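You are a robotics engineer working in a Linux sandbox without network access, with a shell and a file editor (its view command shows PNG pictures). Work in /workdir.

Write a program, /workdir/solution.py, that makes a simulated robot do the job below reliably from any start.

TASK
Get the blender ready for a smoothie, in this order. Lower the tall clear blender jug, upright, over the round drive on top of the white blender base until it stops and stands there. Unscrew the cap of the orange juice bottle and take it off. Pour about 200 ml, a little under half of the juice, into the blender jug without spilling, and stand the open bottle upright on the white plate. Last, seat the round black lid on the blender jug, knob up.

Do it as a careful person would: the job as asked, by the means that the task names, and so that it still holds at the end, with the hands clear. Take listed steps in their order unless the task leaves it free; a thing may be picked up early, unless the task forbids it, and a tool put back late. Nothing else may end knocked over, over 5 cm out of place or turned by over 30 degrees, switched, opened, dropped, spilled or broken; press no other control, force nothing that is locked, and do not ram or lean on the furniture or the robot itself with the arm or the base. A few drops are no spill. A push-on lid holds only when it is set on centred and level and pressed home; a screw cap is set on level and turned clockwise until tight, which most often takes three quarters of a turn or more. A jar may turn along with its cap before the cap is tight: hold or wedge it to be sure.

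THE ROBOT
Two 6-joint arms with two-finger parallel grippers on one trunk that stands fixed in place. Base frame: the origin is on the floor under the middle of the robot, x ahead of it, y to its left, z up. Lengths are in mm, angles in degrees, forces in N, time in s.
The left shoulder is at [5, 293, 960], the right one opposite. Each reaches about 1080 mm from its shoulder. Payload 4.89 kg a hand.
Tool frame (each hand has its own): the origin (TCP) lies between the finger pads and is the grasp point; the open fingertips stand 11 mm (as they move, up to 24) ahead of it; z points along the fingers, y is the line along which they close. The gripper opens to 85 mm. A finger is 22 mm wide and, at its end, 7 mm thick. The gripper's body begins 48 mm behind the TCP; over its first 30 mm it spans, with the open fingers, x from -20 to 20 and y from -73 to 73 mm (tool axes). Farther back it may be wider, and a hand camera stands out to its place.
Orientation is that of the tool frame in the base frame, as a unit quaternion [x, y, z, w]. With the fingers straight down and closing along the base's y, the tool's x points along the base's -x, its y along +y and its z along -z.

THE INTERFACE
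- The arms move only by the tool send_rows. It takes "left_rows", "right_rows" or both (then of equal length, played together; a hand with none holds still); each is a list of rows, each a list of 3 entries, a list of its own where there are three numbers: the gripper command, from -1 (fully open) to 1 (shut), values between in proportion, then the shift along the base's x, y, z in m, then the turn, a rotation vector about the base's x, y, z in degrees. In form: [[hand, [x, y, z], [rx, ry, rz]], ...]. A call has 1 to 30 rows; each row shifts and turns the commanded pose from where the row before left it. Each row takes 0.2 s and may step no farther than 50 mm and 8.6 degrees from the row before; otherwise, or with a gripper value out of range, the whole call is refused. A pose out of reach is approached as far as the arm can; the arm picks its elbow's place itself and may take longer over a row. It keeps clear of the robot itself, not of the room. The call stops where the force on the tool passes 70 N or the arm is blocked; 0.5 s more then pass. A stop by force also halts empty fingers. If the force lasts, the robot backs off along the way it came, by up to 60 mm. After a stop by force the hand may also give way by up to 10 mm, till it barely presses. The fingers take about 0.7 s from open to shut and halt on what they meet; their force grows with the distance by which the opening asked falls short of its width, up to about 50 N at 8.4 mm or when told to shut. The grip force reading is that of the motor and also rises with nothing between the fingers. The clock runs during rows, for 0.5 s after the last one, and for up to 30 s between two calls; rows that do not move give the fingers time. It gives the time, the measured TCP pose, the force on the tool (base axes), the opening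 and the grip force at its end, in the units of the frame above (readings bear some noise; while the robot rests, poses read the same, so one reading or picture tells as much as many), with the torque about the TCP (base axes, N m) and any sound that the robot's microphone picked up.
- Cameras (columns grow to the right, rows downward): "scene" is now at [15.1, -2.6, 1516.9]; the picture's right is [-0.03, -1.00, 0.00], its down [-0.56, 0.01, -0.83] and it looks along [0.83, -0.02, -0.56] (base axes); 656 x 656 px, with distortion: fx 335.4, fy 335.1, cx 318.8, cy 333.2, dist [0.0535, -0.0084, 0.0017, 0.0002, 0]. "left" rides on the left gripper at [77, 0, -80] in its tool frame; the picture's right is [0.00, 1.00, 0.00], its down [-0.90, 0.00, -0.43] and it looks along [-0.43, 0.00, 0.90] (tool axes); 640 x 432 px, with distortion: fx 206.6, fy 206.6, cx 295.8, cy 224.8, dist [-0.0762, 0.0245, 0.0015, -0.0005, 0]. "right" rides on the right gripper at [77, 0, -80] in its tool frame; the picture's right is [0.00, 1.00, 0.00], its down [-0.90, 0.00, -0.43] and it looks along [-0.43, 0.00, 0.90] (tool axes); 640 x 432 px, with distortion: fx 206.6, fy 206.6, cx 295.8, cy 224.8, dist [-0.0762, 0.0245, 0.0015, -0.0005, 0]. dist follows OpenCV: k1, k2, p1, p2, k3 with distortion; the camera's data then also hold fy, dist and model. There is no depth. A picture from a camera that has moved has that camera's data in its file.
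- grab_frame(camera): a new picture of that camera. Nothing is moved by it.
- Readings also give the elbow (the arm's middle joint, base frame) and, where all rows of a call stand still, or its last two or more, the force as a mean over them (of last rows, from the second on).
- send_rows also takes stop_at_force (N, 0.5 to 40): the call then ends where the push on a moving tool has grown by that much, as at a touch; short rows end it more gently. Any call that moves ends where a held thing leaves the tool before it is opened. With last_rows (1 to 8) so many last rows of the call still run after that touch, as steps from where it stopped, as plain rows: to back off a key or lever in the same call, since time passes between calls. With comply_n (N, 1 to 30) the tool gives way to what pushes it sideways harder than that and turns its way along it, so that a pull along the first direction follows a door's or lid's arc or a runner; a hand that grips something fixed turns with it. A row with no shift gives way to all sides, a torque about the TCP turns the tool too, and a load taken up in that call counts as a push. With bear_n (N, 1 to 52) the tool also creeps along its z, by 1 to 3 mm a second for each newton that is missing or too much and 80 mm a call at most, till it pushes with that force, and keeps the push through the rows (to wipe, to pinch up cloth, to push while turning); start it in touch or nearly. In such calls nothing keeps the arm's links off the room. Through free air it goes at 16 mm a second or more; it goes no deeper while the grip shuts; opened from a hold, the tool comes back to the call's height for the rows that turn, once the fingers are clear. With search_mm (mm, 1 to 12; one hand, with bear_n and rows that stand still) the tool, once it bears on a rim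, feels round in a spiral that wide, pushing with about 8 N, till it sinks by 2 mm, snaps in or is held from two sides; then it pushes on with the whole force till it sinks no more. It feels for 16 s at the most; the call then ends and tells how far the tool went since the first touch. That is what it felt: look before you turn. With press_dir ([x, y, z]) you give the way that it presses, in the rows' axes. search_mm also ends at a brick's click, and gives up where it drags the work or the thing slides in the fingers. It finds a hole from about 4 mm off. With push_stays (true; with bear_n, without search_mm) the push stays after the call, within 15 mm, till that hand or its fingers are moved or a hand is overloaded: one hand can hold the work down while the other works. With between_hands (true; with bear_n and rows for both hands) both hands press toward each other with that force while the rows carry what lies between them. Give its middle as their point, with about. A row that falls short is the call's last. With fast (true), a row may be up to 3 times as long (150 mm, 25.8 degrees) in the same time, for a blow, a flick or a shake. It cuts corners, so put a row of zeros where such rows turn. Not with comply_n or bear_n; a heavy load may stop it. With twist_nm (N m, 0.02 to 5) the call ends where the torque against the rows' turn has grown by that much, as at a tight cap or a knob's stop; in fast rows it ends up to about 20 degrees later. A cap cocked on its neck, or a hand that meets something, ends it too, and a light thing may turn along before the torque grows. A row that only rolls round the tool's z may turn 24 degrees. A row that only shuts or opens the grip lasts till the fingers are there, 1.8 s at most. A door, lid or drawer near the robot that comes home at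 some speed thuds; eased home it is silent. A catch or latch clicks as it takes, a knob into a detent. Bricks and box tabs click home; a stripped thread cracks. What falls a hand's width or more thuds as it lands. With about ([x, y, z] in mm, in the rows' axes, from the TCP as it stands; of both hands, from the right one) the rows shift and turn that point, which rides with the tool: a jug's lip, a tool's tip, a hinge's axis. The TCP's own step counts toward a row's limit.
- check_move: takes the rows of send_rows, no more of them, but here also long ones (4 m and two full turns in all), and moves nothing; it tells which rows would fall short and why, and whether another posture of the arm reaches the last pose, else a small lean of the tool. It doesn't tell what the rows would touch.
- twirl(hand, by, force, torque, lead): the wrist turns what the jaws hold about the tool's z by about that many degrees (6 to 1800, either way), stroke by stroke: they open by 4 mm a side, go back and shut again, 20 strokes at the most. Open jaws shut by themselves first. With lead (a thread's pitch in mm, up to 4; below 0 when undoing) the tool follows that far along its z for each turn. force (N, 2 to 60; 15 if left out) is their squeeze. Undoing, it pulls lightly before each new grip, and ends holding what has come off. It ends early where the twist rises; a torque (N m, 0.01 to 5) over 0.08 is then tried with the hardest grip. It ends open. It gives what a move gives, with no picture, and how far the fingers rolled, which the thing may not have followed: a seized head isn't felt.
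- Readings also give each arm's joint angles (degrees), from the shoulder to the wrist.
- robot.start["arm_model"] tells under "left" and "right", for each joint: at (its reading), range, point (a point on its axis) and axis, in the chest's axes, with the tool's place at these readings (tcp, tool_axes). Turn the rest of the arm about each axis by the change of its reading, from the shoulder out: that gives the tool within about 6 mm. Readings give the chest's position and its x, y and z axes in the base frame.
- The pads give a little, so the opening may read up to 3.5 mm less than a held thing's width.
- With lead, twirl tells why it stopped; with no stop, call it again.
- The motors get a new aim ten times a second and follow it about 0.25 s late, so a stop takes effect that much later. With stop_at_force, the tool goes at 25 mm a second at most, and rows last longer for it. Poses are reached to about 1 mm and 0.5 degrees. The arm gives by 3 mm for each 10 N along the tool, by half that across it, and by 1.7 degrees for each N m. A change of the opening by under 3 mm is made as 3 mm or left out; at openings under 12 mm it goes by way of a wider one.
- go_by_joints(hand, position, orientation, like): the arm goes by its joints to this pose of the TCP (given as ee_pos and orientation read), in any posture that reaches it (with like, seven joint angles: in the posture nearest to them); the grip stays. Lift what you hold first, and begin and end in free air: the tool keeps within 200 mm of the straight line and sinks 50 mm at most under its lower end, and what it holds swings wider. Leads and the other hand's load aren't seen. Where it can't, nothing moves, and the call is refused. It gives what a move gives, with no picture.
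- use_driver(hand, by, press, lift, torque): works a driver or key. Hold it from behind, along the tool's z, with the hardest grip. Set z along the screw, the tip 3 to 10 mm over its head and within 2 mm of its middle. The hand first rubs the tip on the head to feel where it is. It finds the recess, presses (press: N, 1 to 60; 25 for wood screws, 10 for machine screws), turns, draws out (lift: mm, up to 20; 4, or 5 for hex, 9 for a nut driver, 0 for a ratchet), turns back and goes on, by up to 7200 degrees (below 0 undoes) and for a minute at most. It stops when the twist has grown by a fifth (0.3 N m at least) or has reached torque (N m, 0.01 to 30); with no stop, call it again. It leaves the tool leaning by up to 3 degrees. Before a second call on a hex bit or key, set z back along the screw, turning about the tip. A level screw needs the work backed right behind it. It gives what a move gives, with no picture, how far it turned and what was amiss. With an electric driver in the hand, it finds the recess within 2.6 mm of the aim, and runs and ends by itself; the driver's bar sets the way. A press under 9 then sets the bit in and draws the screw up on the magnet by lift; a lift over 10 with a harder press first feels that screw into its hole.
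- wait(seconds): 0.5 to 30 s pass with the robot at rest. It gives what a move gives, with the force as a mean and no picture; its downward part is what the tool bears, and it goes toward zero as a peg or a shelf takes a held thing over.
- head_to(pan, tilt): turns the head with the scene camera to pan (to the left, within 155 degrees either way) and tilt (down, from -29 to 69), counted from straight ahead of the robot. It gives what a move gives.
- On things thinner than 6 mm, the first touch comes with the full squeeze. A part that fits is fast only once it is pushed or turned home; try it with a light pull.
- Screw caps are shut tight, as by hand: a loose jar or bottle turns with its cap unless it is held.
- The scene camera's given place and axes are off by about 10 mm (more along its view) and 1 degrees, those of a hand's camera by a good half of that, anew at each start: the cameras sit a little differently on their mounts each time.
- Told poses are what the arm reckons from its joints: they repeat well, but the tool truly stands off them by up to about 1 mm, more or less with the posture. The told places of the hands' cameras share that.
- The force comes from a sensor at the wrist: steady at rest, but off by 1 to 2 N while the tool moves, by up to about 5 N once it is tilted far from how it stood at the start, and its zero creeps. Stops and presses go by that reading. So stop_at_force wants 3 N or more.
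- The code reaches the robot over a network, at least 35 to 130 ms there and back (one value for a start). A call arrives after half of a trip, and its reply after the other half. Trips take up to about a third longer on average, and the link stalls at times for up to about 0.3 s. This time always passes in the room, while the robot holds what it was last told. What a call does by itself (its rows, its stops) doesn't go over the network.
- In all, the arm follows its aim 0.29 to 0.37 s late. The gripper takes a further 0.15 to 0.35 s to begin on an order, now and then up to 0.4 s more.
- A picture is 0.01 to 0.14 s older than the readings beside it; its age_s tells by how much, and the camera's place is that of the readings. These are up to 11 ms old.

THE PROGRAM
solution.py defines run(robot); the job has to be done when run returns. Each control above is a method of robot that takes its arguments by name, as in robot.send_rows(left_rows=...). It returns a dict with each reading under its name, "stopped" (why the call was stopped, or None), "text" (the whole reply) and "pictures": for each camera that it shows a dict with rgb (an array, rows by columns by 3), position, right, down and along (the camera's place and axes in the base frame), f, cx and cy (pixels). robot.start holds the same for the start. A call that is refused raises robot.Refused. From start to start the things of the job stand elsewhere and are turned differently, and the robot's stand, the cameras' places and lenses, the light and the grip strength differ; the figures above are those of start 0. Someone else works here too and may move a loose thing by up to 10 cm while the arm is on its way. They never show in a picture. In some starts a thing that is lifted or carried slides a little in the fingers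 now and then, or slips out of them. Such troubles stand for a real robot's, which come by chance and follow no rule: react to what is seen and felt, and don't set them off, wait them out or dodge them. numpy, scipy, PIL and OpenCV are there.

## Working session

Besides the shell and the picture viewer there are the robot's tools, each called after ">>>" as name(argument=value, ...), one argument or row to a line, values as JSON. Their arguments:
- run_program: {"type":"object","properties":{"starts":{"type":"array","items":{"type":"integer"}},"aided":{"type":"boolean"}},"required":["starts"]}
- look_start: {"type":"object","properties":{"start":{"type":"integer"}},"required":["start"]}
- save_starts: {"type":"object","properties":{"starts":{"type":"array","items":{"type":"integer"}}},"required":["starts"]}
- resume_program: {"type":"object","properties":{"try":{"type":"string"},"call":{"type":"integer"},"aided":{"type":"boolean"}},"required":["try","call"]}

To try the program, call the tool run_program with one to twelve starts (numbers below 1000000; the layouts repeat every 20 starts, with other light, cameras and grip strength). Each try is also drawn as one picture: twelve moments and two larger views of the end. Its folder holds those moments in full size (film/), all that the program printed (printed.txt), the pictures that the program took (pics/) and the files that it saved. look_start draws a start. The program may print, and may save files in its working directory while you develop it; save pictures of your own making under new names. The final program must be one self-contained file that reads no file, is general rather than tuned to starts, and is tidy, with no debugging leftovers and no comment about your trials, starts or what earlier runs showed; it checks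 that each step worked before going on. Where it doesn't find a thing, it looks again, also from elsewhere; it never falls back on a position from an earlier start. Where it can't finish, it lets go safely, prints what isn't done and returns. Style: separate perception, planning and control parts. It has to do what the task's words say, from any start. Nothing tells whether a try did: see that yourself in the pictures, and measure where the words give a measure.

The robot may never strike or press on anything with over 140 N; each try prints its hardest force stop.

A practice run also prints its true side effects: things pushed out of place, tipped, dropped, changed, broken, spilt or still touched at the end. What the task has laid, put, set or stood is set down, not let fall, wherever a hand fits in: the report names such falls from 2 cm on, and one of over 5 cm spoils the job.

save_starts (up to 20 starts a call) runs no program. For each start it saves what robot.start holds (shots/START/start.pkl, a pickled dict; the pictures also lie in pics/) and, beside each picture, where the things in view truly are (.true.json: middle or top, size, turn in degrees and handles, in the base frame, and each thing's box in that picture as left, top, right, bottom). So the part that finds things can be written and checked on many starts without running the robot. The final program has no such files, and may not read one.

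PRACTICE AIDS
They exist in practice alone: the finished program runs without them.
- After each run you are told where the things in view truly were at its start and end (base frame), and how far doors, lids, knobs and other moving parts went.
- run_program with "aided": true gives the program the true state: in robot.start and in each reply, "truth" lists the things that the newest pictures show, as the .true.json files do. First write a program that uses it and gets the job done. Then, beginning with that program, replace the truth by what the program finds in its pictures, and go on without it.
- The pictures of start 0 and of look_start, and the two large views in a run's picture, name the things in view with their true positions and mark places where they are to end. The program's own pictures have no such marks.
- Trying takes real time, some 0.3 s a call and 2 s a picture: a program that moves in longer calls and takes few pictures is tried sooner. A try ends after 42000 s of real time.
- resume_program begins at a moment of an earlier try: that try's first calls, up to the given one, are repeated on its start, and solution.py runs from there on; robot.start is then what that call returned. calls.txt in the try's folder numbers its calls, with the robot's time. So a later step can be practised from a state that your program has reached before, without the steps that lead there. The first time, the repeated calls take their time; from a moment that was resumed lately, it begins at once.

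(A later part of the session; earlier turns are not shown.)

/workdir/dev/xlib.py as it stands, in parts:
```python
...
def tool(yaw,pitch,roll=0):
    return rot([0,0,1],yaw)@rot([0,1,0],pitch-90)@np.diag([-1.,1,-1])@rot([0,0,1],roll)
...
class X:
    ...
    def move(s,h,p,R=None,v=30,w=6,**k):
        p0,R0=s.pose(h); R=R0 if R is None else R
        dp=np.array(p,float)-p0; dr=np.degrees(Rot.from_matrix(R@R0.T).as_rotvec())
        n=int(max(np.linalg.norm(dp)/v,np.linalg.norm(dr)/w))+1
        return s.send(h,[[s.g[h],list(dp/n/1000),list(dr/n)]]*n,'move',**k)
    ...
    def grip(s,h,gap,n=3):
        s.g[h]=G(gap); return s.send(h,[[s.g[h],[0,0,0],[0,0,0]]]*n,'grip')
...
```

```bash
cd /workdir && cat dev/xlib.py dev/t_survey.py dev/room.py dev/cam.py dev/ov.py dev/mont.py
```

```text
import numpy as np, time
from scipy.spatial.transform import Rotation as Rot
np.set_printoptions(precision=1,suppress=True,linewidth=170)
def rot(axis,deg):
    a=np.array(axis,float); a/=np.linalg.norm(a)
    return Rot.from_rotvec(a*np.radians(deg)).as_matrix()
def tool(yaw,pitch,roll=0):
    return rot([0,0,1],yaw)@rot([0,1,0],pitch-90)@np.diag([-1.,1,-1])@rot([0,0,1],roll)
def dirn(a): return np.array([np.cos(np.radians(a)),np.sin(np.radians(a)),0])
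Z=np.array([0,0,1.])
def G(gap): return float(np.clip(1-2*gap/85,-1,1))
class X:
    def __init__(s,robot):
        s.robot=robot; s.r=robot.start; s.T={}; s.note(s.r)
        s.g={h:(1 if s.r[h+'_grip_force']>10 else G(s.r[h+'_finger_gap'])) for h in('left','right')}
    def note(s,r):
        for t in r.get('truth') or []: s.T[t['name']]=t
    def pose(s,h): return np.array(s.r[h+'_ee_pos']),Rot.from_quat(s.r[h+'_orientation']).as_matrix()
    def say(s,h,tag):
        r=s.r; print(tag,h,r['time'],r[h+'_ee_pos'],'q',np.round(r[h+'_joint angles']).astype(int).tolist(),'F',r[h+'_force'],r[h+'_torque'],'gap',r[h+'_finger_gap'],r[h+'_grip_force'],r['stopped'],{k:v for k,v in r.items() if k.split('_')[0] not in('left','right') and k not in('text','stopped','time','truth','pictures','chest position','chest axes','head pan, tilt') and 'joints allow' not in k})
    def send(s,h,rows,tag='',**k):
        for i in range(0,len(rows),30):
            s.r=s.robot.send_rows(**{h+'_rows':rows[i:i+30]},**k); s.note(s.r)
            if s.r['stopped']: break
        s.say(h,tag); return s.r
    def move(s,h,p,R=None,v=30,w=6,**k):
        p0,R0=s.pose(h); R=R0 if R is None else R
        dp=np.array(p,float)-p0; dr=np.degrees(Rot.from_matrix(R@R0.T).as_rotvec())
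        n=int(max(np.linalg.norm(dp)/v,np.linalg.norm(dr)/w))+1
        return s.send(h,[[s.g[h],list(dp/n/1000),list(dr/n)]]*n,'move',**k)
    def shift(s,h,d,v=30,**k): return s.move(h,s.pose(h)[0]+d,None,v,**k)
    def grip(s,h,gap,n=3):
        s.g[h]=G(gap); return s.send(h,[[s.g[h],[0,0,0],[0,0,0]]]*n,'grip')
    def wait(s,h,t):
        s.r=s.robot.wait(seconds=t); s.say(h,'wait'); return s.r
    def look(s,c,*names):
        r=s.robot.grab_frame(camera=c); s.note(r)
        for t in r.get('truth') or []:
            if t['name'] in names: print('   TRUE',{k:v for k,v in t.items() if k not in('box','size')})
        return r
    def jug(s):
        t=s.T['blender jug']; return np.array(t['centre'])-25*dirn(t['yaw']),t['yaw']
import sys,pickle,time; sys.path.insert(0,'/workdir/dev')
exec(''.join(open('/workdir/src/'+f).read() for f in ['a_geometry.py','a2_shapes.py','c1_arm.py','c2_space.py','c3_planner.py']))
np.set_printoptions(precision=1,suppress=True,linewidth=170)
rooms=pickle.load(open('/workdir/dev/rooms.pkl','rb'))
def world(s):
    a,d,e,T=rooms[s]; w=World(Pose(np.array([d,e,0.]),np.eye(3)))
    f=lambda n:at_height(T[n]['centre'],930)
    w.jug=Jug(f('blender jug')-25*heading(T['blender jug']['yaw']),T['blender jug']['yaw']); w.base=f('blender'); w.bottle=f('lid'); w.plate=f('side plate'); w.lid=f('blender lid')
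    st=pickle.load(open(f'/workdir/shots/{s}/start.pkl','rb'))
    return w,st
def P(p,y,pi): return Pose(np.array(p,float),tool_axes(y,pi))
if __name__=='__main__':
  for s in rooms:
    w,st=world(s); pl=Planner(st,w); f=w.room.p[0]
    Ls=[P(st['left_ee_pos'],0,90),P((f+110,220,1350),0,45),P((f+50,330,1230),0,85),P((f+110,300,1230),-60,65),P((f+60,100,1250),0,80),P((f+80,150,1250),60,70),P((f+170,30,1250),-15,60),P((f+20,330,1330),0,85)]
    Rs=[P(st['right_ee_pos'],0,90),P((f+130,-220,1350),0,45),P((f+30,-260,1230),0,85),P((f+80,-200,1250),50,70),P((f+60,-100,1250),0,80),P((f+90,-200,1250),-60,70),P((f+170,-100,1250),20,55)]
    for h,S,o in(('left',Ls,Rs[0]),('right',Rs,Ls[-1])):
        t=time.time(); m=pl.margins(h,Leg(S,85),Leg([o],85)); print(s,h,{k:int(v) for k,v in m.items() if v<30},round(time.time()-t,3))
from ov import *
import os
def sample(cam,img,P):
    uv=cam.proj(P.reshape(-1,3)).astype(np.float32)
    from scipy.ndimage import map_coordinates
    return map_coordinates(img,uv[:,::-1].T,order=1,mode='nearest').reshape(P.shape[:-1])
def find_room(cam):
    g=np.log(cam.rgb.mean(2)+10)
    best=(-9,)
    t=np.arange(-400,500,15.)
    for a in np.arange(-25,25,.5):
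        X=np.array([np.cos(np.radians(a)),np.sin(np.radians(a)),0]); Y=np.cross([0,0,1],X)
        d=np.arange(300,700,2.)
        P=d[:,None,None]*X+t[None,:,None]*Y+[0,0,900]
        v=sample(cam,g,P); s=np.clip(v[:-6]-v[6:],-1,2).mean(1); s=np.convolve(s,np.ones(5)/5,'same'); i=s.argmax()
        if s[i]>best[0]: best=(s[i],a,d[i+3],X,Y)
    _,a,d,X,Y=best
    e=np.arange(-900,-400,2.); P=e[:,None,None]*Y+(d+np.arange(20,240,6.))[None,:,None]*X+[0,0,930]
    v=sample(cam,g,P); s=np.clip(v[:-4]-v[4:],-1,1.5).mean(1); s=np.convolve(s,np.ones(3)/3,'same'); i=s.argmax()
    return a,d,e[i+2],best[0],s[i],X,Y
if __name__=='__main__':
    np.set_printoptions(precision=0,suppress=True); out={}
    for s in range(20):
        if s==10: continue
        c=load(f'../shots/{s}/pics/000_scene.png'); a,d,e,s1,s2,X,Y=find_room(c)
        T={t['name']:t for cc in('scene','left','right') for t in json.load(open(f'../shots/{s}/pics/000_{cc}.true.json'))['things']}
        f=lambda n:np.array([np.dot(T[n]['centre'],X)-d,np.dot(T[n]['centre'],Y)-e])
        print(s,a,d,e,round(s1,2),round(s2,2),'base',f('blender'),T['blender']['yaw']+90,'jug',f('blender jug'),'bot',f('lid'),'plate',f('side plate'),'lid',f('blender lid'))
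        out[s]=(a,d,e,T)
    pickle.dump(out,open('rooms.pkl','wb'))
import numpy as np, cv2, json, pickle
class Cam:
    def __init__(s,p):
        s.pos=np.array(p['position'],float); s.R=np.array([p['right'],p['down'],p['along']],float)
        u,_,vt=np.linalg.svd(s.R); s.R=u@vt
        s.K=np.array([[p['f'],0,p['cx']],[0,p.get('fy',p['f']),p['cy']],[0,0,1.]]); s.d=np.array(p.get('dist',[0]*5),float); s.rgb=p.get('rgb')
    def proj(s,P):
        P=np.atleast_2d(np.array(P,float)); c=(P-s.pos)@s.R.T
        x=c[:,0]/c[:,2]; y=c[:,1]/c[:,2]; r=x*x+y*y; k1,k2,p1,p2,k3=s.d
        k=1+k1*r+k2*r*r+k3*r**3
        xd=x*k+2*p1*x*y+p2*(r+2*x*x); yd=y*k+p1*(r+2*y*y)+2*p2*x*y
        return np.c_[xd*s.K[0,0]+s.K[0,2],yd*s.K[1,1]+s.K[1,2]]
    def ray(s,uv):
        uv=np.atleast_2d(np.array(uv,float))
        n=cv2.undistortPointsIter(uv.reshape(-1,1,2),s.K,s.d,None,None,(3,50,1e-9)).reshape(-1,2)
        d=np.c_[n,np.ones(len(n))]@s.R; return d/np.linalg.norm(d,axis=1)[:,None]
    def on(s,uv,axis=2,val=930):
        d=s.ray(uv); t=(val-s.pos[axis])/d[:,axis]; return s.pos+d*t[:,None]
def load(path):
    p=json.load(open(path.replace('.png','.json'))); p['rgb']=cv2.imread(path)[:,:,::-1].copy(); return Cam(p)
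def tri(cams,uvs):
    A=np.zeros((3,3)); b=np.zeros(3)
    for c,uv in zip(cams,uvs):
        d=c.ray(uv)[0]; M=np.eye(3)-np.outer(d,d); A+=M; b+=M@c.pos
    return np.linalg.solve(A,b)
from cam import *
def circ(c,r,z,n=90):
    t=np.linspace(0,2*np.pi,n); return np.c_[c[0]+r*np.cos(t),c[1]+r*np.sin(t),np.full(n,z)]
def panel(cam,curves,size=600,g=.55,pad=15,box=None):
    uv=np.vstack([cam.proj(c) for c in curves]); lo=uv.min(0)-pad; hi=uv.max(0)+pad
    m=(lo+hi)/2; h=(hi-lo).max()/2
    if box: m=np.array(box[:2],float); h=box[2]
    s=size/(2*h); M=np.array([[s,0,size/2-s*m[0]],[0,s,size/2-s*m[1]]])
    im=cv2.warpAffine(cam.rgb[:,:,::-1].copy(),M,(size,size),flags=cv2.INTER_CUBIC); im=(255*(im/255.)**g).astype(np.uint8)
    for c in curves:
        for p in cam.proj(c)@M[:,:2].T+M[:,2]:
            if np.all(np.abs(p)<1e4): cv2.circle(im,(int(p[0]*16),int(p[1]*16)),16,(0,255,0),-1,cv2.LINE_AA,4)
    return im
def sheet(ims,cols,out):
    ims=list(ims)
    while len(ims)%cols: ims.append(ims[0]*0)
    cv2.imwrite(out,np.vstack([np.hstack(ims[i:i+cols]) for i in range(0,len(ims),cols)]))
import sys,cv2,numpy as np,os
# mont.py out cols [gamma] files...
out,cols=sys.argv[1],int(sys.argv[2]); g=float(sys.argv[3]); fs=sys.argv[4:]
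ims=[]
for f in fs:
    im=cv2.imread(f); im=(255*(im/255.)**g).astype(np.uint8)
    cv2.putText(im,'/'.join(f.split('/')[-3:]).replace('pics/','')[-28:],(5,18),0,.5,(0,255,255),1); ims.append(im)
H=max(i.shape[0] for i in ims); W=max(i.shape[1] for i in ims)
ims=[cv2.copyMakeBorder(i,0,H-i.shape[0],0,W-i.shape[1],0) for i in ims]
while len(ims)%cols: ims.append(ims[0]*0)
cv2.imwrite(out,np.vstack([np.hstack(ims[i:i+cols]) for i in range(0,len(ims),cols)]))
```

```bash
cd /workdir && cat > dev/e5.py <<'EOF'
import cv2, pickle
def find_front(p):
    pos=np.array(p['position']); R=np.array([p['right'],p['down'],p['along']]); k=p['dist']
    g=np.log(p['rgb'].mean(2)+10).astype(np.float32)
    d=np.arange(300,700,2.); t=np.arange(-400,500,15.)
    P=d[:,None,None]*np.array([1,0,0])+t[None,:,None]*np.array([0,1,0])+[0,0,900]
    c=(P-pos)@R.T; x=c[...,0]/c[...,2]; y=c[...,1]/c[...,2]; r=x*x+y*y; kk=1+k[0]*r+k[1]*r*r
    v=cv2.remap(g,(x*kk*p['f']+p['cx']).astype(np.float32),(y*kk*p['fy']+p['cy']).astype(np.float32),cv2.INTER_LINEAR,borderMode=cv2.BORDER_REPLICATE)
    s=np.clip(v[:-6]-v[6:],-1,2).mean(1); s=np.convolve(s,np.ones(5)/5,'same'); return d[s.argmax()+3]
def run(robot):
    x=X(robot); f=find_front(robot.start['pictures']['scene']); print('front',f)
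    log=[]
    def shot(h,tag):
        r=robot.grab_frame(camera=h)
        log.append(dict(tag=tag,cam=h,pic=r['pictures'][h],truth=r.get('truth'),read={k:v for k,v in x.r.items() if k not in('pictures','truth','text','arm_model')}))
    for h in('scene','left','right'):
        log.append(dict(tag='start',cam=h,pic=robot.start['pictures'][h],truth=robot.start.get('truth'),read={k:v for k,v in x.r.items() if k not in('pictures','truth','text','arm_model')}))
    L=[((f+110,220,1350),0,45),((f+50,330,1230),0,85),((f+110,300,1230),-60,65),((f+60,100,1250),0,80),((f+80,150,1250),60,70),((f+170,30,1250),-15,60),((f+20,330,1330),0,85)]
    R=[((f+130,-220,1350),0,45),((f+30,-260,1230),0,85),((f+80,-200,1250),50,70),((f+60,-100,1250),0,80),((f+90,-200,1250),-60,70),((f+170,-100,1250),20,55)]
    for h,S in(('left',L),('right',R)):
        for i,(p,y,t) in enumerate(S):
            x.move(h,p,tool(y,t),v=45,w=8); shot(h,f'{h}{i}')
            if i==0:
                for g in (42,0):
                    x.grip(h,g,2); shot(h,f'{h}{i}_g{g}')
                x.g[h]=-1.
    shot('scene','end')
    pickle.dump(log,open('log.pkl','wb'))
EOF
cat dev/xlib.py dev/e5.py > solution.py
```

```text
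(no output)
```

>>> run_program(
  starts=[0,1,2,3,4,5,6,7,8,9],
  aided=true,
)

```text
start 0: the program ran to its end; ended at 39 s after 35 calls; force stops 0; side effects: none; picture: runs/008_start0/film.png
truly, at the start (base frame, mm): blender jug middle [523.0, 62.0, 1033.0], turned 92.0 degrees; blender middle [853.0, 101.0, 1005.0], turned -81.0 degrees; orange juice bottle middle [509.0, -180.0, 1029.0], turned -76.0 degrees; side plate middle [582.0, -455.0, 940.0], turned 169.0 degrees; blender lid middle [544.0, 395.0, 949.0], turned 156.0 degrees; lid middle [509.0, -180.0, 1123.0], turned -77.0 degrees
truly, at the end (base frame, mm): blender jug middle [523.0, 62.0, 1033.0], turned 92.0 degrees; blender middle [853.0, 101.0, 1005.0], turned -81.0 degrees; orange juice bottle middle [509.0, -180.0, 1029.0], turned -76.0 degrees; side plate middle [582.0, -455.0, 940.0], turned 169.0 degrees; blender lid middle [544.0, 395.0, 949.0], turned 156.0 degrees; lid middle [509.0, -180.0, 1123.0], turned -77.0 degrees; blender speed dial middle [762.0, 86.0, 1015.0], turned to 0.0 degrees (shut 0.0, open 120.0); blender drive middle [853.0, 101.0, 1076.0], turned to 0.0 degrees (shut 0.0, open 180.0); bread bin lid middle [785.0, -370.0, 1046.0], turned to -0.0 degrees (shut 0.0, open 78.0); sandwich press switch middle [669.0, 260.0, 958.0], turned to -7.0 degrees (shut -7.0, open 7.0); sandwich press plate middle [783.0, 370.0, 1023.0], turned to -0.0 degrees (shut 0.0, open 100.0); cereal beaker middle [560.0, 570.0, 985.0], turned 90.0 degrees; bread bin middle [851.0, -370.0, 1022.0], turned -90.0 degrees
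truly, parts that move: sandwich press switch turns from -7 (shut) to 7 (open) degrees: -7 at the start, -7 to -7 on the way, -7 at the end; blender speed dial turns from 0 (shut) to 120 (open) degrees: 0 at the start, 0 to 0 on the way, 0 at the end; blender drive turns from 0 (shut) to 180 (open) degrees: 0 at the start, 0 to 0 on the way, 0 at the end; sandwich press plate turns from 0 (shut) to 100 (open) degrees: -0 at the start, -0 to -0 on the way, -0 at the end; air fryer timer dial turns from 0 (shut) to 270 (open) degrees: 0 at the start, 0 to 0 on the way, 0 at the end; bread bin lid turns from 0 (shut) to 78 (open) degrees: -0 at the start, -0 to -0 on the way, -0 at the end
front 460.0
move left 1.9 [569.5, 220.5, 1350.7] q [10, -12, 0, 90, 123, 97, 7] F [3.5, 0.2, -1.1] [-0.02, 0.22, -0.03] gap 85.1 0.0 None {}
grip left 4.4 [570.0, 220.3, 1349.9] q [10, -12, 0, 91, 123, 97, 7] F [3.7, -0.2, -1.3] [0.0, 0.2, -0.04] gap 42.4 0.1 None {}
grip left 6.2 [570.0, 220.4, 1349.9] q [10, -12, 0, 91, 123, 97, 7] F [3.9, -0.7, -1.3] [0.06, 0.21, 0.01] gap 0.0 38.0 None {}
move left 7.9 [509.3, 329.7, 1230.7] q [-6, -9, 0, 87, 83, 90, -6] F [0.3, 0.0, 0.1] [0.01, 0.02, 0.0] gap 85.1 0.0 None {}
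move left 10.3 [571.1, 300.2, 1229.2] q [-13, -6, 0, 89, 90, 67, -71] F [0.9, -0.2, 0.8] [0.05, 0.08, -0.06] gap 85.1 0.1 None {}
move left 12.7 [519.4, 99.8, 1249.9] q [23, 4, 0, 73, 86, 94, 22] F [0.5, 0.5, 0.0] [-0.06, 0.08, -0.02] gap 85.1 0.1 None {}
move left 15.1 [540.5, 150.9, 1250.1] q [24, 8, 0, 69, 79, 110, 83] F [0.1, -0.5, -0.5] [0.09, 0.0, 0.03] gap 85.1 0.0 None {}
move left 17.9 [628.9, 29.6, 1250.2] q [25, 11, 0, 74, 115, 95, 9] F [2.1, 0.1, -0.3] [-0.03, 0.21, -0.05] gap 85.1 0.1 None {}
move left 20.4 [479.9, 329.3, 1330.4] q [-7, -8, 0, 71, 67, 89, -6] F [0.2, 0.0, 0.2] [0.03, 0.02, 0.0] gap 85.1 0.0 None {}
move right 22.4 [589.0, -220.1, 1350.8] q [10, -9, 0, 88, 123, 97, 7] F [-0.1, -0.3, -2.0] [0.06, -0.23, 0.01] gap 85.1 0.1 None {}
grip right 24.4 [589.7, -220.1, 1350.5] q [10, -9, 0, 88, 124, 97, 7] F [0.1, -0.4, -1.9] [0.08, -0.21, 0.01] gap 42.0 0.1 None {}
grip right 26.8 [589.7, -220.1, 1350.5] q [10, -9, 0, 88, 124, 97, 7] F [0.1, -0.7, -1.8] [0.11, -0.2, 0.04] gap 0.0 36.3 None {}
move right 28.6 [490.3, -260.0, 1230.0] q [4, -9, 0, 87, 83, 90, 4] F [0.6, 0.0, 0.1] [-0.02, 0.11, 0.0] gap 85.1 0.1 None {}
move right 30.8 [540.4, -199.5, 1250.1] q [3, -6, 0, 86, 93, 76, -45] F [-0.3, -0.1, -0.4] [0.01, -0.08, -0.04] gap 85.1 0.1 None {}
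move right 33.0 [519.8, -100.1, 1250.2] q [23, 4, 0, 74, 87, 94, 23] F [0.1, -0.8, -1.0] [0.12, -0.02, 0.02] gap 85.1 0.0 None {}
move right 35.4 [550.4, -199.8, 1249.8] q [18, 5, 0, 72, 82, 109, 78] F [0.0, 0.1, -1.3] [-0.05, -0.01, 0.0] gap 85.1 0.0 None {}
move right 38.4 [629.2, -100.7, 1249.9] q [17, 3, 0, 86, 124, 89, -2] F [-0.5, -1.1, -1.4] [0.16, -0.18, 0.04] gap 85.1 0.0 None {}

start 1: the program ran to its end; ended at 37 s after 35 calls; force stops 0; side effects: none; picture: runs/008_start1/film.png
truly, at the start (base frame, mm): blender jug middle [578.0, 99.0, 1033.0], turned 84.0 degrees; blender middle [770.0, -20.0, 1005.0], turned -90.0 degrees; orange juice bottle middle [539.0, -70.0, 1029.0], turned -109.0 degrees; side plate middle [557.0, -381.0, 940.0], turned 80.0 degrees; blender lid middle [541.0, 410.0, 949.0], turned -113.0 degrees; lid middle [539.0, -70.0, 1123.0], turned -109.0 degrees
truly, at the end (base frame, mm): blender jug middle [578.0, 99.0, 1033.0], turned 84.0 degrees; blender middle [770.0, -20.0, 1005.0], turned -90.0 degrees; orange juice bottle middle [539.0, -70.0, 1029.0], turned -109.0 degrees; side plate middle [557.0, -381.0, 940.0], turned 80.0 degrees; blender lid middle [541.0, 410.0, 949.0], turned -113.0 degrees; lid middle [539.0, -70.0, 1123.0], turned -109.0 degrees; blender drive middle [770.0, -20.0, 1076.0], turned to 0.0 degrees (shut 0.0, open 180.0); blender speed dial middle [677.0, -20.0, 1015.0], turned to 0.0 degrees (shut 0.0, open 120.0); bread bin lid middle [785.0, -370.0, 1046.0], turned to -0.0 degrees (shut 0.0, open 78.0); sandwich press switch middle [669.0, 260.0, 958.0], turned to -7.0 degrees (shut -7.0, open 7.0); sandwich press plate middle [783.0, 370.0, 1023.0], turned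 to -0.0 degrees (shut 0.0, open 100.0); cereal beaker middle [560.0, 570.0, 985.0], turned 90.0 degrees; bread bin middle [851.0, -370.0, 1022.0], turned -90.0 degrees; air fryer timer dial middle [618.0, 725.0, 1160.0], turned to 0.0 degrees (shut 0.0, open 270.0)
truly, parts that move: sandwich press switch turns from -7 (shut) to 7 (open) degrees: -7 at the start, -7 to -7 on the way, -7 at the end; blender drive turns from 0 (shut) to 180 (open) degrees: 0 at the start, 0 to 0 on the way, 0 at the end; sandwich press plate turns from 0 (shut) to 100 (open) degrees: -0 at the start, -0 to -0 on the way, -0 at the end; blender speed dial turns from 0 (shut) to 120 (open) degrees: 0 at the start, 0 to 0 on the way, 0 at the end; air fryer timer dial turns from 0 (shut) to 270 (open) degrees: 0 at the start, 0 to 0 on the way, 0 at the end; bread bin lid turns from 0 (shut) to 78 (open) degrees: -0 at the start, -0 to -0 on the way, -0 at the end
front 470.0
move left 1.9 [579.5, 220.2, 1350.5] q [10, -10, 0, 89, 123, 97, 7] F [0.8, -0.3, 0.5] [0.02, 0.19, 0.04] gap 85.3 0.1 None {}
grip left 3.7 [579.7, 220.2, 1350.6] q [10, -11, 0, 90, 124, 97, 7] F [1.1, -0.7, 0.3] [0.05, 0.21, 0.09] gap 41.8 0.0 None {}
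grip left 5.5 [579.7, 220.2, 1350.6] q [10, -11, 0, 90, 124, 97, 7] F [1.6, -0.7, 0.6] [0.05, 0.28, 0.09] gap 0.0 38.0 None {}
move left 7.6 [519.5, 330.0, 1229.1] q [-6, -8, 0, 86, 83, 90, -6] F [0.8, -0.1, -0.1] [-0.02, 0.12, 0.03] gap 85.3 0.1 None {}
move left 9.9 [580.4, 299.3, 1230.4] q [-12, -5, 0, 87, 90, 66, -71] F [0.9, -0.4, 0.5] [0.01, 0.19, 0.03] gap 85.3 0.0 None {}
move left 12.3 [529.2, 100.2, 1249.7] q [22, 5, 0, 72, 87, 94, 22] F [0.4, -0.4, -0.3] [0.03, 0.07, 0.01] gap 85.3 0.1 None {}
move left 14.6 [550.7, 150.0, 1249.7] q [24, 9, 0, 67, 79, 110, 83] F [-0.1, -0.6, -0.4] [0.1, -0.01, -0.03] gap 85.3 0.1 None {}
move left 17.4 [639.6, 29.3, 1249.8] q [25, 13, 0, 72, 114, 95, 8] F [1.3, 0.1, 1.1] [0.0, 0.28, -0.01] gap 85.3 0.1 None {}
move left 19.8 [489.7, 330.8, 1329.5] q [-6, -7, 0, 70, 68, 89, -6] F [1.1, -0.1, 0.0] [0.01, 0.17, 0.01] gap 85.3 0.1 None {}
move right 21.9 [599.7, -220.4, 1349.4] q [10, -8, 0, 88, 124, 97, 7] F [-1.2, -1.2, 0.1] [0.08, -0.07, 0.14] gap 85.3 0.0 None {}
grip right 23.6 [599.6, -220.2, 1349.9] q [10, -8, 0, 88, 124, 97, 7] F [-1.0, -1.3, -0.6] [0.07, -0.12, 0.15] gap 42.5 0.0 None {}
grip right 25.4 [599.6, -220.3, 1349.9] q [10, -8, 0, 88, 124, 97, 7] F [-1.2, -1.6, -0.4] [0.1, -0.12, 0.17] gap 0.0 38.4 None {}
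move right 27.4 [500.0, -259.3, 1229.6] q [4, -7, 0, 86, 83, 90, 4] F [0.1, -0.4, -0.2] [0.04, 0.04, 0.0] gap 85.3 0.0 None {}
move right 29.5 [550.1, -200.3, 1250.4] q [3, -5, 0, 85, 93, 76, -45] F [-0.2, -1.0, 0.4] [0.08, 0.01, 0.0] gap 85.3 0.1 None {}
move right 31.7 [529.0, -99.9, 1249.6] q [22, 5, 0, 72, 87, 94, 22] F [-0.3, -1.1, -0.2] [0.13, -0.05, 0.02] gap 85.3 0.1 None {}
move right 34.1 [560.9, -200.2, 1250.0] q [18, 6, 0, 71, 82, 110, 77] F [0.1, 0.0, -1.4] [-0.11, -0.02, -0.01] gap 85.3 0.0 None {}
move right 37.0 [640.5, -99.5, 1250.2] q [17, 5, 0, 84, 124, 88, -3] F [-0.7, -1.3, 0.4] [0.11, -0.01, 0.07] gap 85.3 0.1 None {}

start 2: the program ran to its end; ended at 39 s after 35 calls; force stops 0; side effects: none; picture: runs/008_start2/film.png
truly, at the start (base frame, mm): blender jug middle [596.0, 136.0, 1033.0], turned -2.0 degrees; blender middle [815.0, -14.0, 1005.0], turned -74.0 degrees; orange juice bottle middle [595.0, -5.0, 1029.0], turned -85.0 degrees; side plate middle [648.0, -330.0, 940.0], turned 2.0 degrees; blender lid middle [589.0, 369.0, 949.0], turned -18.0 degrees; lid middle [595.0, -5.0, 1123.0], turned -85.0 degrees
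truly, at the end (base frame, mm): blender jug middle [596.0, 136.0, 1033.0], turned -2.0 degrees; blender middle [815.0, -14.0, 1005.0], turned -74.0 degrees; orange juice bottle middle [595.0, -5.0, 1029.0], turned -85.0 degrees; side plate middle [648.0, -330.0, 940.0], turned 2.0 degrees; blender lid middle [589.0, 369.0, 949.0], turned -18.0 degrees; lid middle [595.0, -5.0, 1123.0], turned -85.0 degrees; blender drive middle [815.0, -14.0, 1076.0], turned to 0.0 degrees (shut 0.0, open 180.0); blender speed dial middle [726.0, -40.0, 1015.0], turned to 0.0 degrees (shut 0.0, open 120.0); bread bin lid middle [835.0, -370.0, 1046.0], turned to -0.0 degrees (shut 0.0, open 78.0); sandwich press plate middle [833.0, 370.0, 1023.0], turned to -0.0 degrees (shut 0.0, open 100.0); cereal beaker middle [610.0, 570.0, 985.0], turned 90.0 degrees
truly, parts that move: blender drive turns from 0 (shut) to 180 (open) degrees: 0 at the start, 0 to 0 on the way, 0 at the end; sandwich press plate turns from 0 (shut) to 100 (open) degrees: -0 at the start, -0 to -0 on the way, -0 at the end; blender speed dial turns from 0 (shut) to 120 (open) degrees: 0 at the start, 0 to 0 on the way, 0 at the end; sandwich press switch turns from -7 (shut) to 7 (open) degrees: -7 at the start, -7 to -7 on the way, -7 at the end; air fryer timer dial turns from 0 (shut) to 270 (open) degrees: 0 at the start, 0 to 0 on the way, 0 at the end; bread bin lid turns from 0 (shut) to 78 (open) degrees: -0 at the start, -0 to -0 on the way, -0 at the end
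front 512.0
move left 2.0 [621.1, 220.1, 1350.2] q [9, -5, 0, 85, 124, 97, 7] F [-1.1, -0.2, 0.5] [0.02, -0.08, 0.05] gap 85.2 0.1 None {}
grip left 4.0 [621.2, 220.1, 1350.0] q [9, -5, 0, 85, 124, 97, 7] F [-1.3, 0.1, 0.7] [0.0, -0.07, 0.03] gap 42.5 0.0 None {}
grip left 5.8 [621.2, 220.1, 1350.0] q [9, -5, 0, 85, 124, 97, 7] F [-1.4, 0.1, 0.5] [0.01, -0.09, 0.02] gap 0.0 54.3 None {}
move left 7.7 [562.5, 329.7, 1230.2] q [-6, -2, 0, 80, 84, 89, -6] F [0.0, -0.7, -0.1] [0.13, 0.0, 0.03] gap 85.2 0.1 None {}
move left 10.2 [622.2, 300.9, 1230.6] q [-12, 1, 0, 82, 92, 66, -70] F [-0.2, -0.3, 0.2] [0.05, -0.03, 0.02] gap 85.2 0.0 None {}
move left 12.6 [571.6, 99.3, 1249.6] q [21, 10, 0, 66, 86, 93, 20] F [-0.1, -0.2, 0.6] [0.04, 0.0, 0.01] gap 85.2 0.1 None {}
move left 15.1 [591.8, 149.8, 1249.9] q [22, 14, 0, 61, 78, 110, 81] F [-0.6, -0.1, 0.6] [0.02, -0.05, 0.02] gap 85.2 0.0 None {}
move left 18.0 [682.1, 30.1, 1250.0] q [23, 18, 0, 66, 113, 94, 7] F [-0.3, -0.7, 0.6] [0.12, 0.01, 0.09] gap 85.2 0.0 None {}
move left 20.4 [531.5, 330.1, 1330.2] q [-6, -1, 0, 64, 68, 89, -6] F [-0.3, -0.5, 0.5] [0.1, -0.03, 0.01] gap 85.2 0.1 None {}
move right 22.5 [641.3, -220.0, 1350.3] q [9, -3, 0, 83, 124, 96, 6] F [1.9, -2.0, 1.2] [0.2, 0.26, 0.21] gap 85.2 0.2 None {}
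grip right 24.3 [641.6, -219.9, 1350.3] q [9, -3, 0, 83, 125, 96, 6] F [2.7, -1.6, 0.5] [0.12, 0.27, 0.14] gap 42.0 0.1 None {}
grip right 26.2 [641.6, -219.9, 1350.4] q [9, -3, 0, 83, 125, 96, 6] F [2.5, -1.4, 0.7] [0.11, 0.26, 0.13] gap 0.0 54.0 None {}
move right 28.3 [542.0, -260.5, 1229.7] q [3, -2, 0, 81, 84, 90, 3] F [0.2, -0.3, 0.3] [0.02, 0.04, 0.03] gap 85.2 0.1 None {}
move right 30.5 [592.5, -199.9, 1249.8] q [3, 0, 0, 80, 94, 76, -46] F [1.3, -1.0, -0.7] [0.15, 0.14, 0.1] gap 85.2 0.1 None {}
move right 32.8 [571.4, -100.3, 1250.1] q [21, 10, 0, 66, 86, 93, 20] F [1.0, -0.7, 0.1] [0.1, 0.13, 0.01] gap 85.2 0.0 None {}
move right 35.3 [602.3, -200.0, 1249.3] q [17, 11, 0, 65, 81, 110, 76] F [0.0, -0.5, 1.3] [0.1, 0.0, 0.0] gap 85.2 0.0 None {}
move right 38.4 [681.6, -99.8, 1251.4] q [15, 10, 0, 78, 122, 87, -4] F [1.4, -1.5, -0.7] [0.18, 0.05, 0.16] gap 85.2 0.0 None {}

start 3: the program ran to its end; ended at 37 s after 35 calls; force stops 0; side effects: none; picture: runs/008_start3/film.png
truly, at the start (base frame, mm): blender jug middle [609.0, 146.0, 1033.0], turned -114.0 degrees; blender middle [820.0, -20.0, 1005.0], turned -90.0 degrees; orange juice bottle middle [612.0, -45.0, 1029.0], turned 109.0 degrees; side plate middle [615.0, -368.0, 940.0], turned -82.0 degrees; blender lid middle [597.0, 391.0, 949.0], turned 65.0 degrees; lid middle [612.0, -45.0, 1123.0], turned 109.0 degrees
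truly, at the end (base frame, mm): blender jug middle [609.0, 146.0, 1033.0], turned -114.0 degrees; blender middle [820.0, -20.0, 1005.0], turned -90.0 degrees; orange juice bottle middle [612.0, -45.0, 1029.0], turned 109.0 degrees; side plate middle [615.0, -368.0, 940.0], turned -82.0 degrees; blender lid middle [597.0, 391.0, 949.0], turned 65.0 degrees; lid middle [612.0, -45.0, 1123.0], turned 109.0 degrees; blender drive middle [820.0, -20.0, 1076.0], turned to 0.0 degrees (shut 0.0, open 180.0); blender speed dial middle [727.0, -20.0, 1015.0], turned to 0.0 degrees (shut 0.0, open 120.0); bread bin lid middle [835.0, -370.0, 1046.0], turned to -0.0 degrees (shut 0.0, open 78.0); sandwich press switch middle [719.0, 260.0, 958.0], turned to -7.0 degrees (shut -7.0, open 7.0); sandwich press plate middle [833.0, 370.0, 1023.0], turned to -0.0 degrees (shut 0.0, open 100.0); cereal beaker middle [610.0, 570.0, 985.0], turned 90.0 degrees; bread bin middle [901.0, -370.0, 1022.0], turned -90.0 degrees
truly, parts that move: sandwich press switch turns from -7 (shut) to 7 (open) degrees: -7 at the start, -7 to -7 on the way, -7 at the end; blender drive turns from 0 (shut) to 180 (open) degrees: 0 at the start, 0 to 0 on the way, 0 at the end; sandwich press plate turns from 0 (shut) to 100 (open) degrees: -0 at the start, -0 to -0 on the way, -0 at the end; blender speed dial turns from 0 (shut) to 120 (open) degrees: 0 at the start, 0 to 0 on the way, 0 at the end; air fryer timer dial turns from 0 (shut) to 270 (open) degrees: 0 at the start, 0 to 0 on the way, 0 at the end; bread bin lid turns from 0 (shut) to 78 (open) degrees: -0 at the start, -0 to -0 on the way, -0 at the end
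front 510.0
move left 2.0 [619.3, 219.6, 1350.7] q [9, -6, 0, 85, 124, 97, 7] F [1.5, 0.6, 0.1] [-0.07, 0.09, -0.03] gap 85.1 0.0 None {}
grip left 3.8 [618.9, 219.8, 1350.3] q [9, -6, 0, 85, 124, 97, 7] F [1.5, 0.2, -0.3] [-0.02, 0.07, 0.0] gap 42.5 0.1 None {}
grip left 5.5 [618.9, 219.8, 1350.3] q [9, -6, 0, 85, 124, 97, 7] F [1.7, 0.2, -0.2] [-0.02, 0.09, 0.0] gap 0.0 41.2 None {}
move left 7.5 [560.7, 330.0, 1229.9] q [-5, -2, 0, 81, 84, 89, -5] F [0.3, 0.0, 0.2] [0.01, 0.04, 0.02] gap 85.1 0.2 None {}
move left 9.8 [620.4, 300.0, 1230.2] q [-12, 0, 0, 82, 91, 67, -70] F [1.0, 0.7, 0.2] [-0.12, 0.12, -0.07] gap 85.1 0.2 None {}
move left 12.2 [569.3, 99.4, 1249.7] q [21, 10, 0, 67, 86, 94, 21] F [0.5, 0.1, -0.3] [-0.02, 0.07, 0.0] gap 85.1 0.1 None {}
move left 14.6 [590.5, 150.1, 1250.2] q [22, 14, 0, 62, 79, 110, 81] F [-0.2, -0.4, -0.8] [0.1, -0.07, 0.0] gap 85.1 0.0 None {}
move left 17.4 [679.5, 30.5, 1250.0] q [23, 17, 0, 66, 113, 94, 7] F [0.8, 0.2, -0.1] [-0.07, 0.07, -0.02] gap 85.1 0.1 None {}
move left 19.7 [529.9, 329.1, 1329.8] q [-6, -2, 0, 65, 69, 89, -6] F [0.4, 0.0, -0.5] [0.02, 0.04, 0.01] gap 85.1 0.0 None {}
move right 21.7 [639.2, -220.1, 1350.5] q [9, -3, 0, 83, 124, 96, 6] F [-0.1, 0.8, 0.0] [-0.09, -0.02, -0.09] gap 85.1 0.2 None {}
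grip right 23.5 [639.7, -220.2, 1350.3] q [9, -3, 0, 83, 125, 96, 6] F [-0.6, 1.1, -0.4] [-0.13, -0.09, -0.11] gap 42.5 0.1 None {}
grip right 25.3 [639.7, -220.2, 1350.3] q [9, -3, 0, 83, 125, 96, 6] F [-0.8, 1.0, -0.4] [-0.12, -0.11, -0.1] gap 0.0 45.1 None {}
move right 27.1 [540.2, -260.9, 1229.6] q [3, -2, 0, 81, 84, 90, 3] F [0.5, -0.2, 0.5] [0.02, 0.08, -0.01] gap 84.7 0.0 None {}
move right 29.2 [590.4, -199.7, 1249.7] q [3, 0, 0, 80, 94, 76, -46] F [-0.9, 0.0, -0.2] [0.01, -0.15, -0.04] gap 84.7 0.0 None {}
move right 31.4 [569.4, -100.2, 1250.1] q [21, 10, 0, 67, 86, 94, 20] F [0.8, 0.0, 0.1] [-0.01, 0.09, -0.01] gap 84.7 0.1 None {}
move right 33.8 [600.2, -199.7, 1249.8] q [17, 11, 0, 66, 81, 110, 76] F [0.6, -0.1, 0.0] [0.01, 0.09, -0.03] gap 84.7 0.1 None {}
move right 36.8 [680.7, -99.8, 1249.6] q [15, 10, 0, 79, 123, 87, -4] F [-0.5, 0.4, 0.1] [-0.05, -0.05, -0.04] gap 84.7 0.0 None {}

start 4: the program ran to its end; ended at 37 s after 35 calls; force stops 0; side effects: none; picture: runs/008_start4/film.png
truly, at the start (base frame, mm): blender jug middle [580.0, 145.0, 1033.0], turned 90.0 degrees; blender middle [884.0, 95.0, 1005.0], turned -92.0 degrees; orange juice bottle middle [564.0, -41.0, 1029.0], turned -162.0 degrees; side plate middle [577.0, -352.0, 940.0], turned 5.0 degrees; blender lid middle [542.0, 421.0, 949.0], turned 94.0 degrees; lid middle [564.0, -41.0, 1123.0], turned -162.0 degrees
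truly, at the end (base frame, mm): blender jug middle [580.0, 145.0, 1033.0], turned 90.0 degrees; blender middle [884.0, 95.0, 1005.0], turned -92.0 degrees; orange juice bottle middle [564.0, -41.0, 1029.0], turned -162.0 degrees; side plate middle [577.0, -352.0, 940.0], turned 5.0 degrees; blender lid middle [542.0, 421.0, 949.0], turned 94.0 degrees; lid middle [564.0, -41.0, 1123.0], turned -162.0 degrees; blender speed dial middle [791.0, 99.0, 1015.0], turned to 0.0 degrees (shut 0.0, open 120.0); blender drive middle [884.0, 95.0, 1076.0], turned to 0.0 degrees (shut 0.0, open 180.0); bread bin lid middle [785.0, -370.0, 1046.0], turned to -0.0 degrees (shut 0.0, open 78.0); sandwich press switch middle [669.0, 260.0, 958.0], turned to -7.0 degrees (shut -7.0, open 7.0); sandwich press plate middle [783.0, 370.0, 1023.0], turned to -0.0 degrees (shut 0.0, open 100.0); cereal beaker middle [560.0, 570.0, 985.0], turned 90.0 degrees; bread bin middle [851.0, -370.0, 1022.0], turned -90.0 degrees; air fryer timer dial middle [618.0, 725.0, 1160.0], turned to 0.0 degrees (shut 0.0, open 270.0)
truly, parts that move: sandwich press plate turns from 0 (shut) to 100 (open) degrees: -0 at the start, -0 to -0 on the way, -0 at the end; blender speed dial turns from 0 (shut) to 120 (open) degrees: 0 at the start, 0 to 0 on the way, 0 at the end; blender drive turns from 0 (shut) to 180 (open) degrees: 0 at the start, 0 to 0 on the way, 0 at the end; sandwich press switch turns from -7 (shut) to 7 (open) degrees: -7 at the start, -7 to -7 on the way, -7 at the end; air fryer timer dial turns from 0 (shut) to 270 (open) degrees: 0 at the start, 0 to 0 on the way, 0 at the end; bread bin lid turns from 0 (shut) to 78 (open) degrees: -0 at the start, -0 to -0 on the way, -0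 at the end
front 474.0
move left 2.0 [584.3, 219.5, 1350.0] q [10, -10, 0, 89, 124, 97, 7] F [-0.5, -0.5, -0.6] [0.03, -0.08, 0.11] gap 85.1 0.0 None {}
grip left 4.2 [584.0, 219.4, 1350.2] q [10, -10, 0, 89, 124, 97, 7] F [-0.5, -0.4, -0.6] [0.01, -0.08, 0.11] gap 42.4 0.1 None {}
grip left 5.9 [584.0, 219.4, 1350.2] q [10, -10, 0, 89, 124, 97, 7] F [-0.6, -0.4, -0.8] [0.02, -0.11, 0.11] gap 0.0 37.6 None {}
move left 7.8 [524.2, 330.1, 1230.5] q [-6, -7, 0, 85, 84, 90, -6] F [0.1, 0.2, 0.3] [-0.04, 0.01, -0.01] gap 85.1 0.0 None {}
move left 10.1 [584.1, 299.5, 1229.5] q [-12, -4, 0, 87, 91, 66, -70] F [-1.0, 0.9, 0.0] [-0.14, -0.11, 0.06] gap 85.1 0.0 None {}
move left 12.4 [533.2, 99.8, 1250.4] q [22, 5, 0, 71, 86, 94, 22] F [0.4, 0.5, 0.0] [-0.09, 0.08, -0.01] gap 85.1 0.0 None {}
move left 14.7 [554.0, 150.9, 1249.2] q [23, 9, 0, 67, 79, 110, 83] F [-0.1, -0.4, 0.1] [0.03, 0.01, 0.0] gap 85.1 0.0 None {}
move left 17.4 [645.1, 30.4, 1250.2] q [24, 13, 0, 72, 114, 95, 8] F [-0.8, 0.4, -0.7] [-0.1, -0.13, 0.03] gap 85.1 0.1 None {}
move left 19.8 [492.4, 329.8, 1330.5] q [-6, -7, 0, 69, 68, 89, -6] F [0.1, 0.1, 0.0] [-0.03, 0.06, 0.0] gap 85.1 0.0 None {}
move right 21.9 [603.8, -220.4, 1349.4] q [10, -8, 0, 87, 124, 96, 7] F [-2.1, 0.4, 0.3] [-0.03, -0.1, -0.05] gap 85.1 0.3 None {}
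grip right 23.8 [603.5, -220.3, 1349.7] q [10, -8, 0, 88, 124, 96, 7] F [-2.8, 0.2, 0.8] [-0.01, -0.12, -0.04] gap 41.9 0.1 None {}
grip right 25.5 [603.5, -220.3, 1349.7] q [10, -8, 0, 88, 124, 96, 7] F [-2.9, 0.2, 0.9] [0.0, -0.13, -0.03] gap 0.0 41.2 None {}
move right 27.6 [504.0, -259.4, 1230.1] q [4, -7, 0, 85, 83, 90, 4] F [-0.1, 0.4, 0.7] [-0.06, 0.0, -0.01] gap 84.8 0.0 None {}
move right 29.7 [553.6, -199.9, 1249.1] q [3, -5, 0, 84, 94, 76, -45] F [-0.9, 0.2, -0.1] [-0.01, -0.09, -0.05] gap 84.8 0.2 None {}
move right 31.8 [534.5, -100.0, 1249.8] q [22, 6, 0, 71, 86, 94, 22] F [-0.4, -0.3, 0.4] [0.06, -0.04, 0.01] gap 84.8 0.0 None {}
move right 34.1 [564.3, -200.4, 1250.1] q [18, 6, 0, 71, 82, 110, 78] F [-0.8, 0.0, 0.8] [0.03, -0.05, 0.0] gap 84.8 0.1 None {}
move right 37.1 [642.6, -99.9, 1250.5] q [16, 5, 0, 84, 124, 88, -3] F [-1.9, 0.3, 0.0] [-0.01, -0.17, -0.09] gap 84.8 0.1 None {}

start 5: the program ran to its end; ended at 40 s after 35 calls; force stops 0; side effects: none; picture: runs/008_start5/film.png
truly, at the start (base frame, mm): blender jug middle [561.0, 215.0, 1033.0], turned 174.0 degrees; blender middle [734.0, -52.0, 1005.0], turned -93.0 degrees; orange juice bottle middle [524.0, -12.0, 1029.0], turned -167.0 degrees; side plate middle [563.0, -368.0, 940.0], turned -73.0 degrees; blender lid middle [567.0, 414.0, 949.0], turned 174.0 degrees; lid middle [524.0, -12.0, 1123.0], turned -167.0 degrees; blender speed dial middle [641.0, -47.0, 1015.0], turned to 0.0 degrees (shut 0.0, open 120.0); blender drive middle [734.0, -52.0, 1076.0], turned to 0.0 degrees (shut 0.0, open 180.0)
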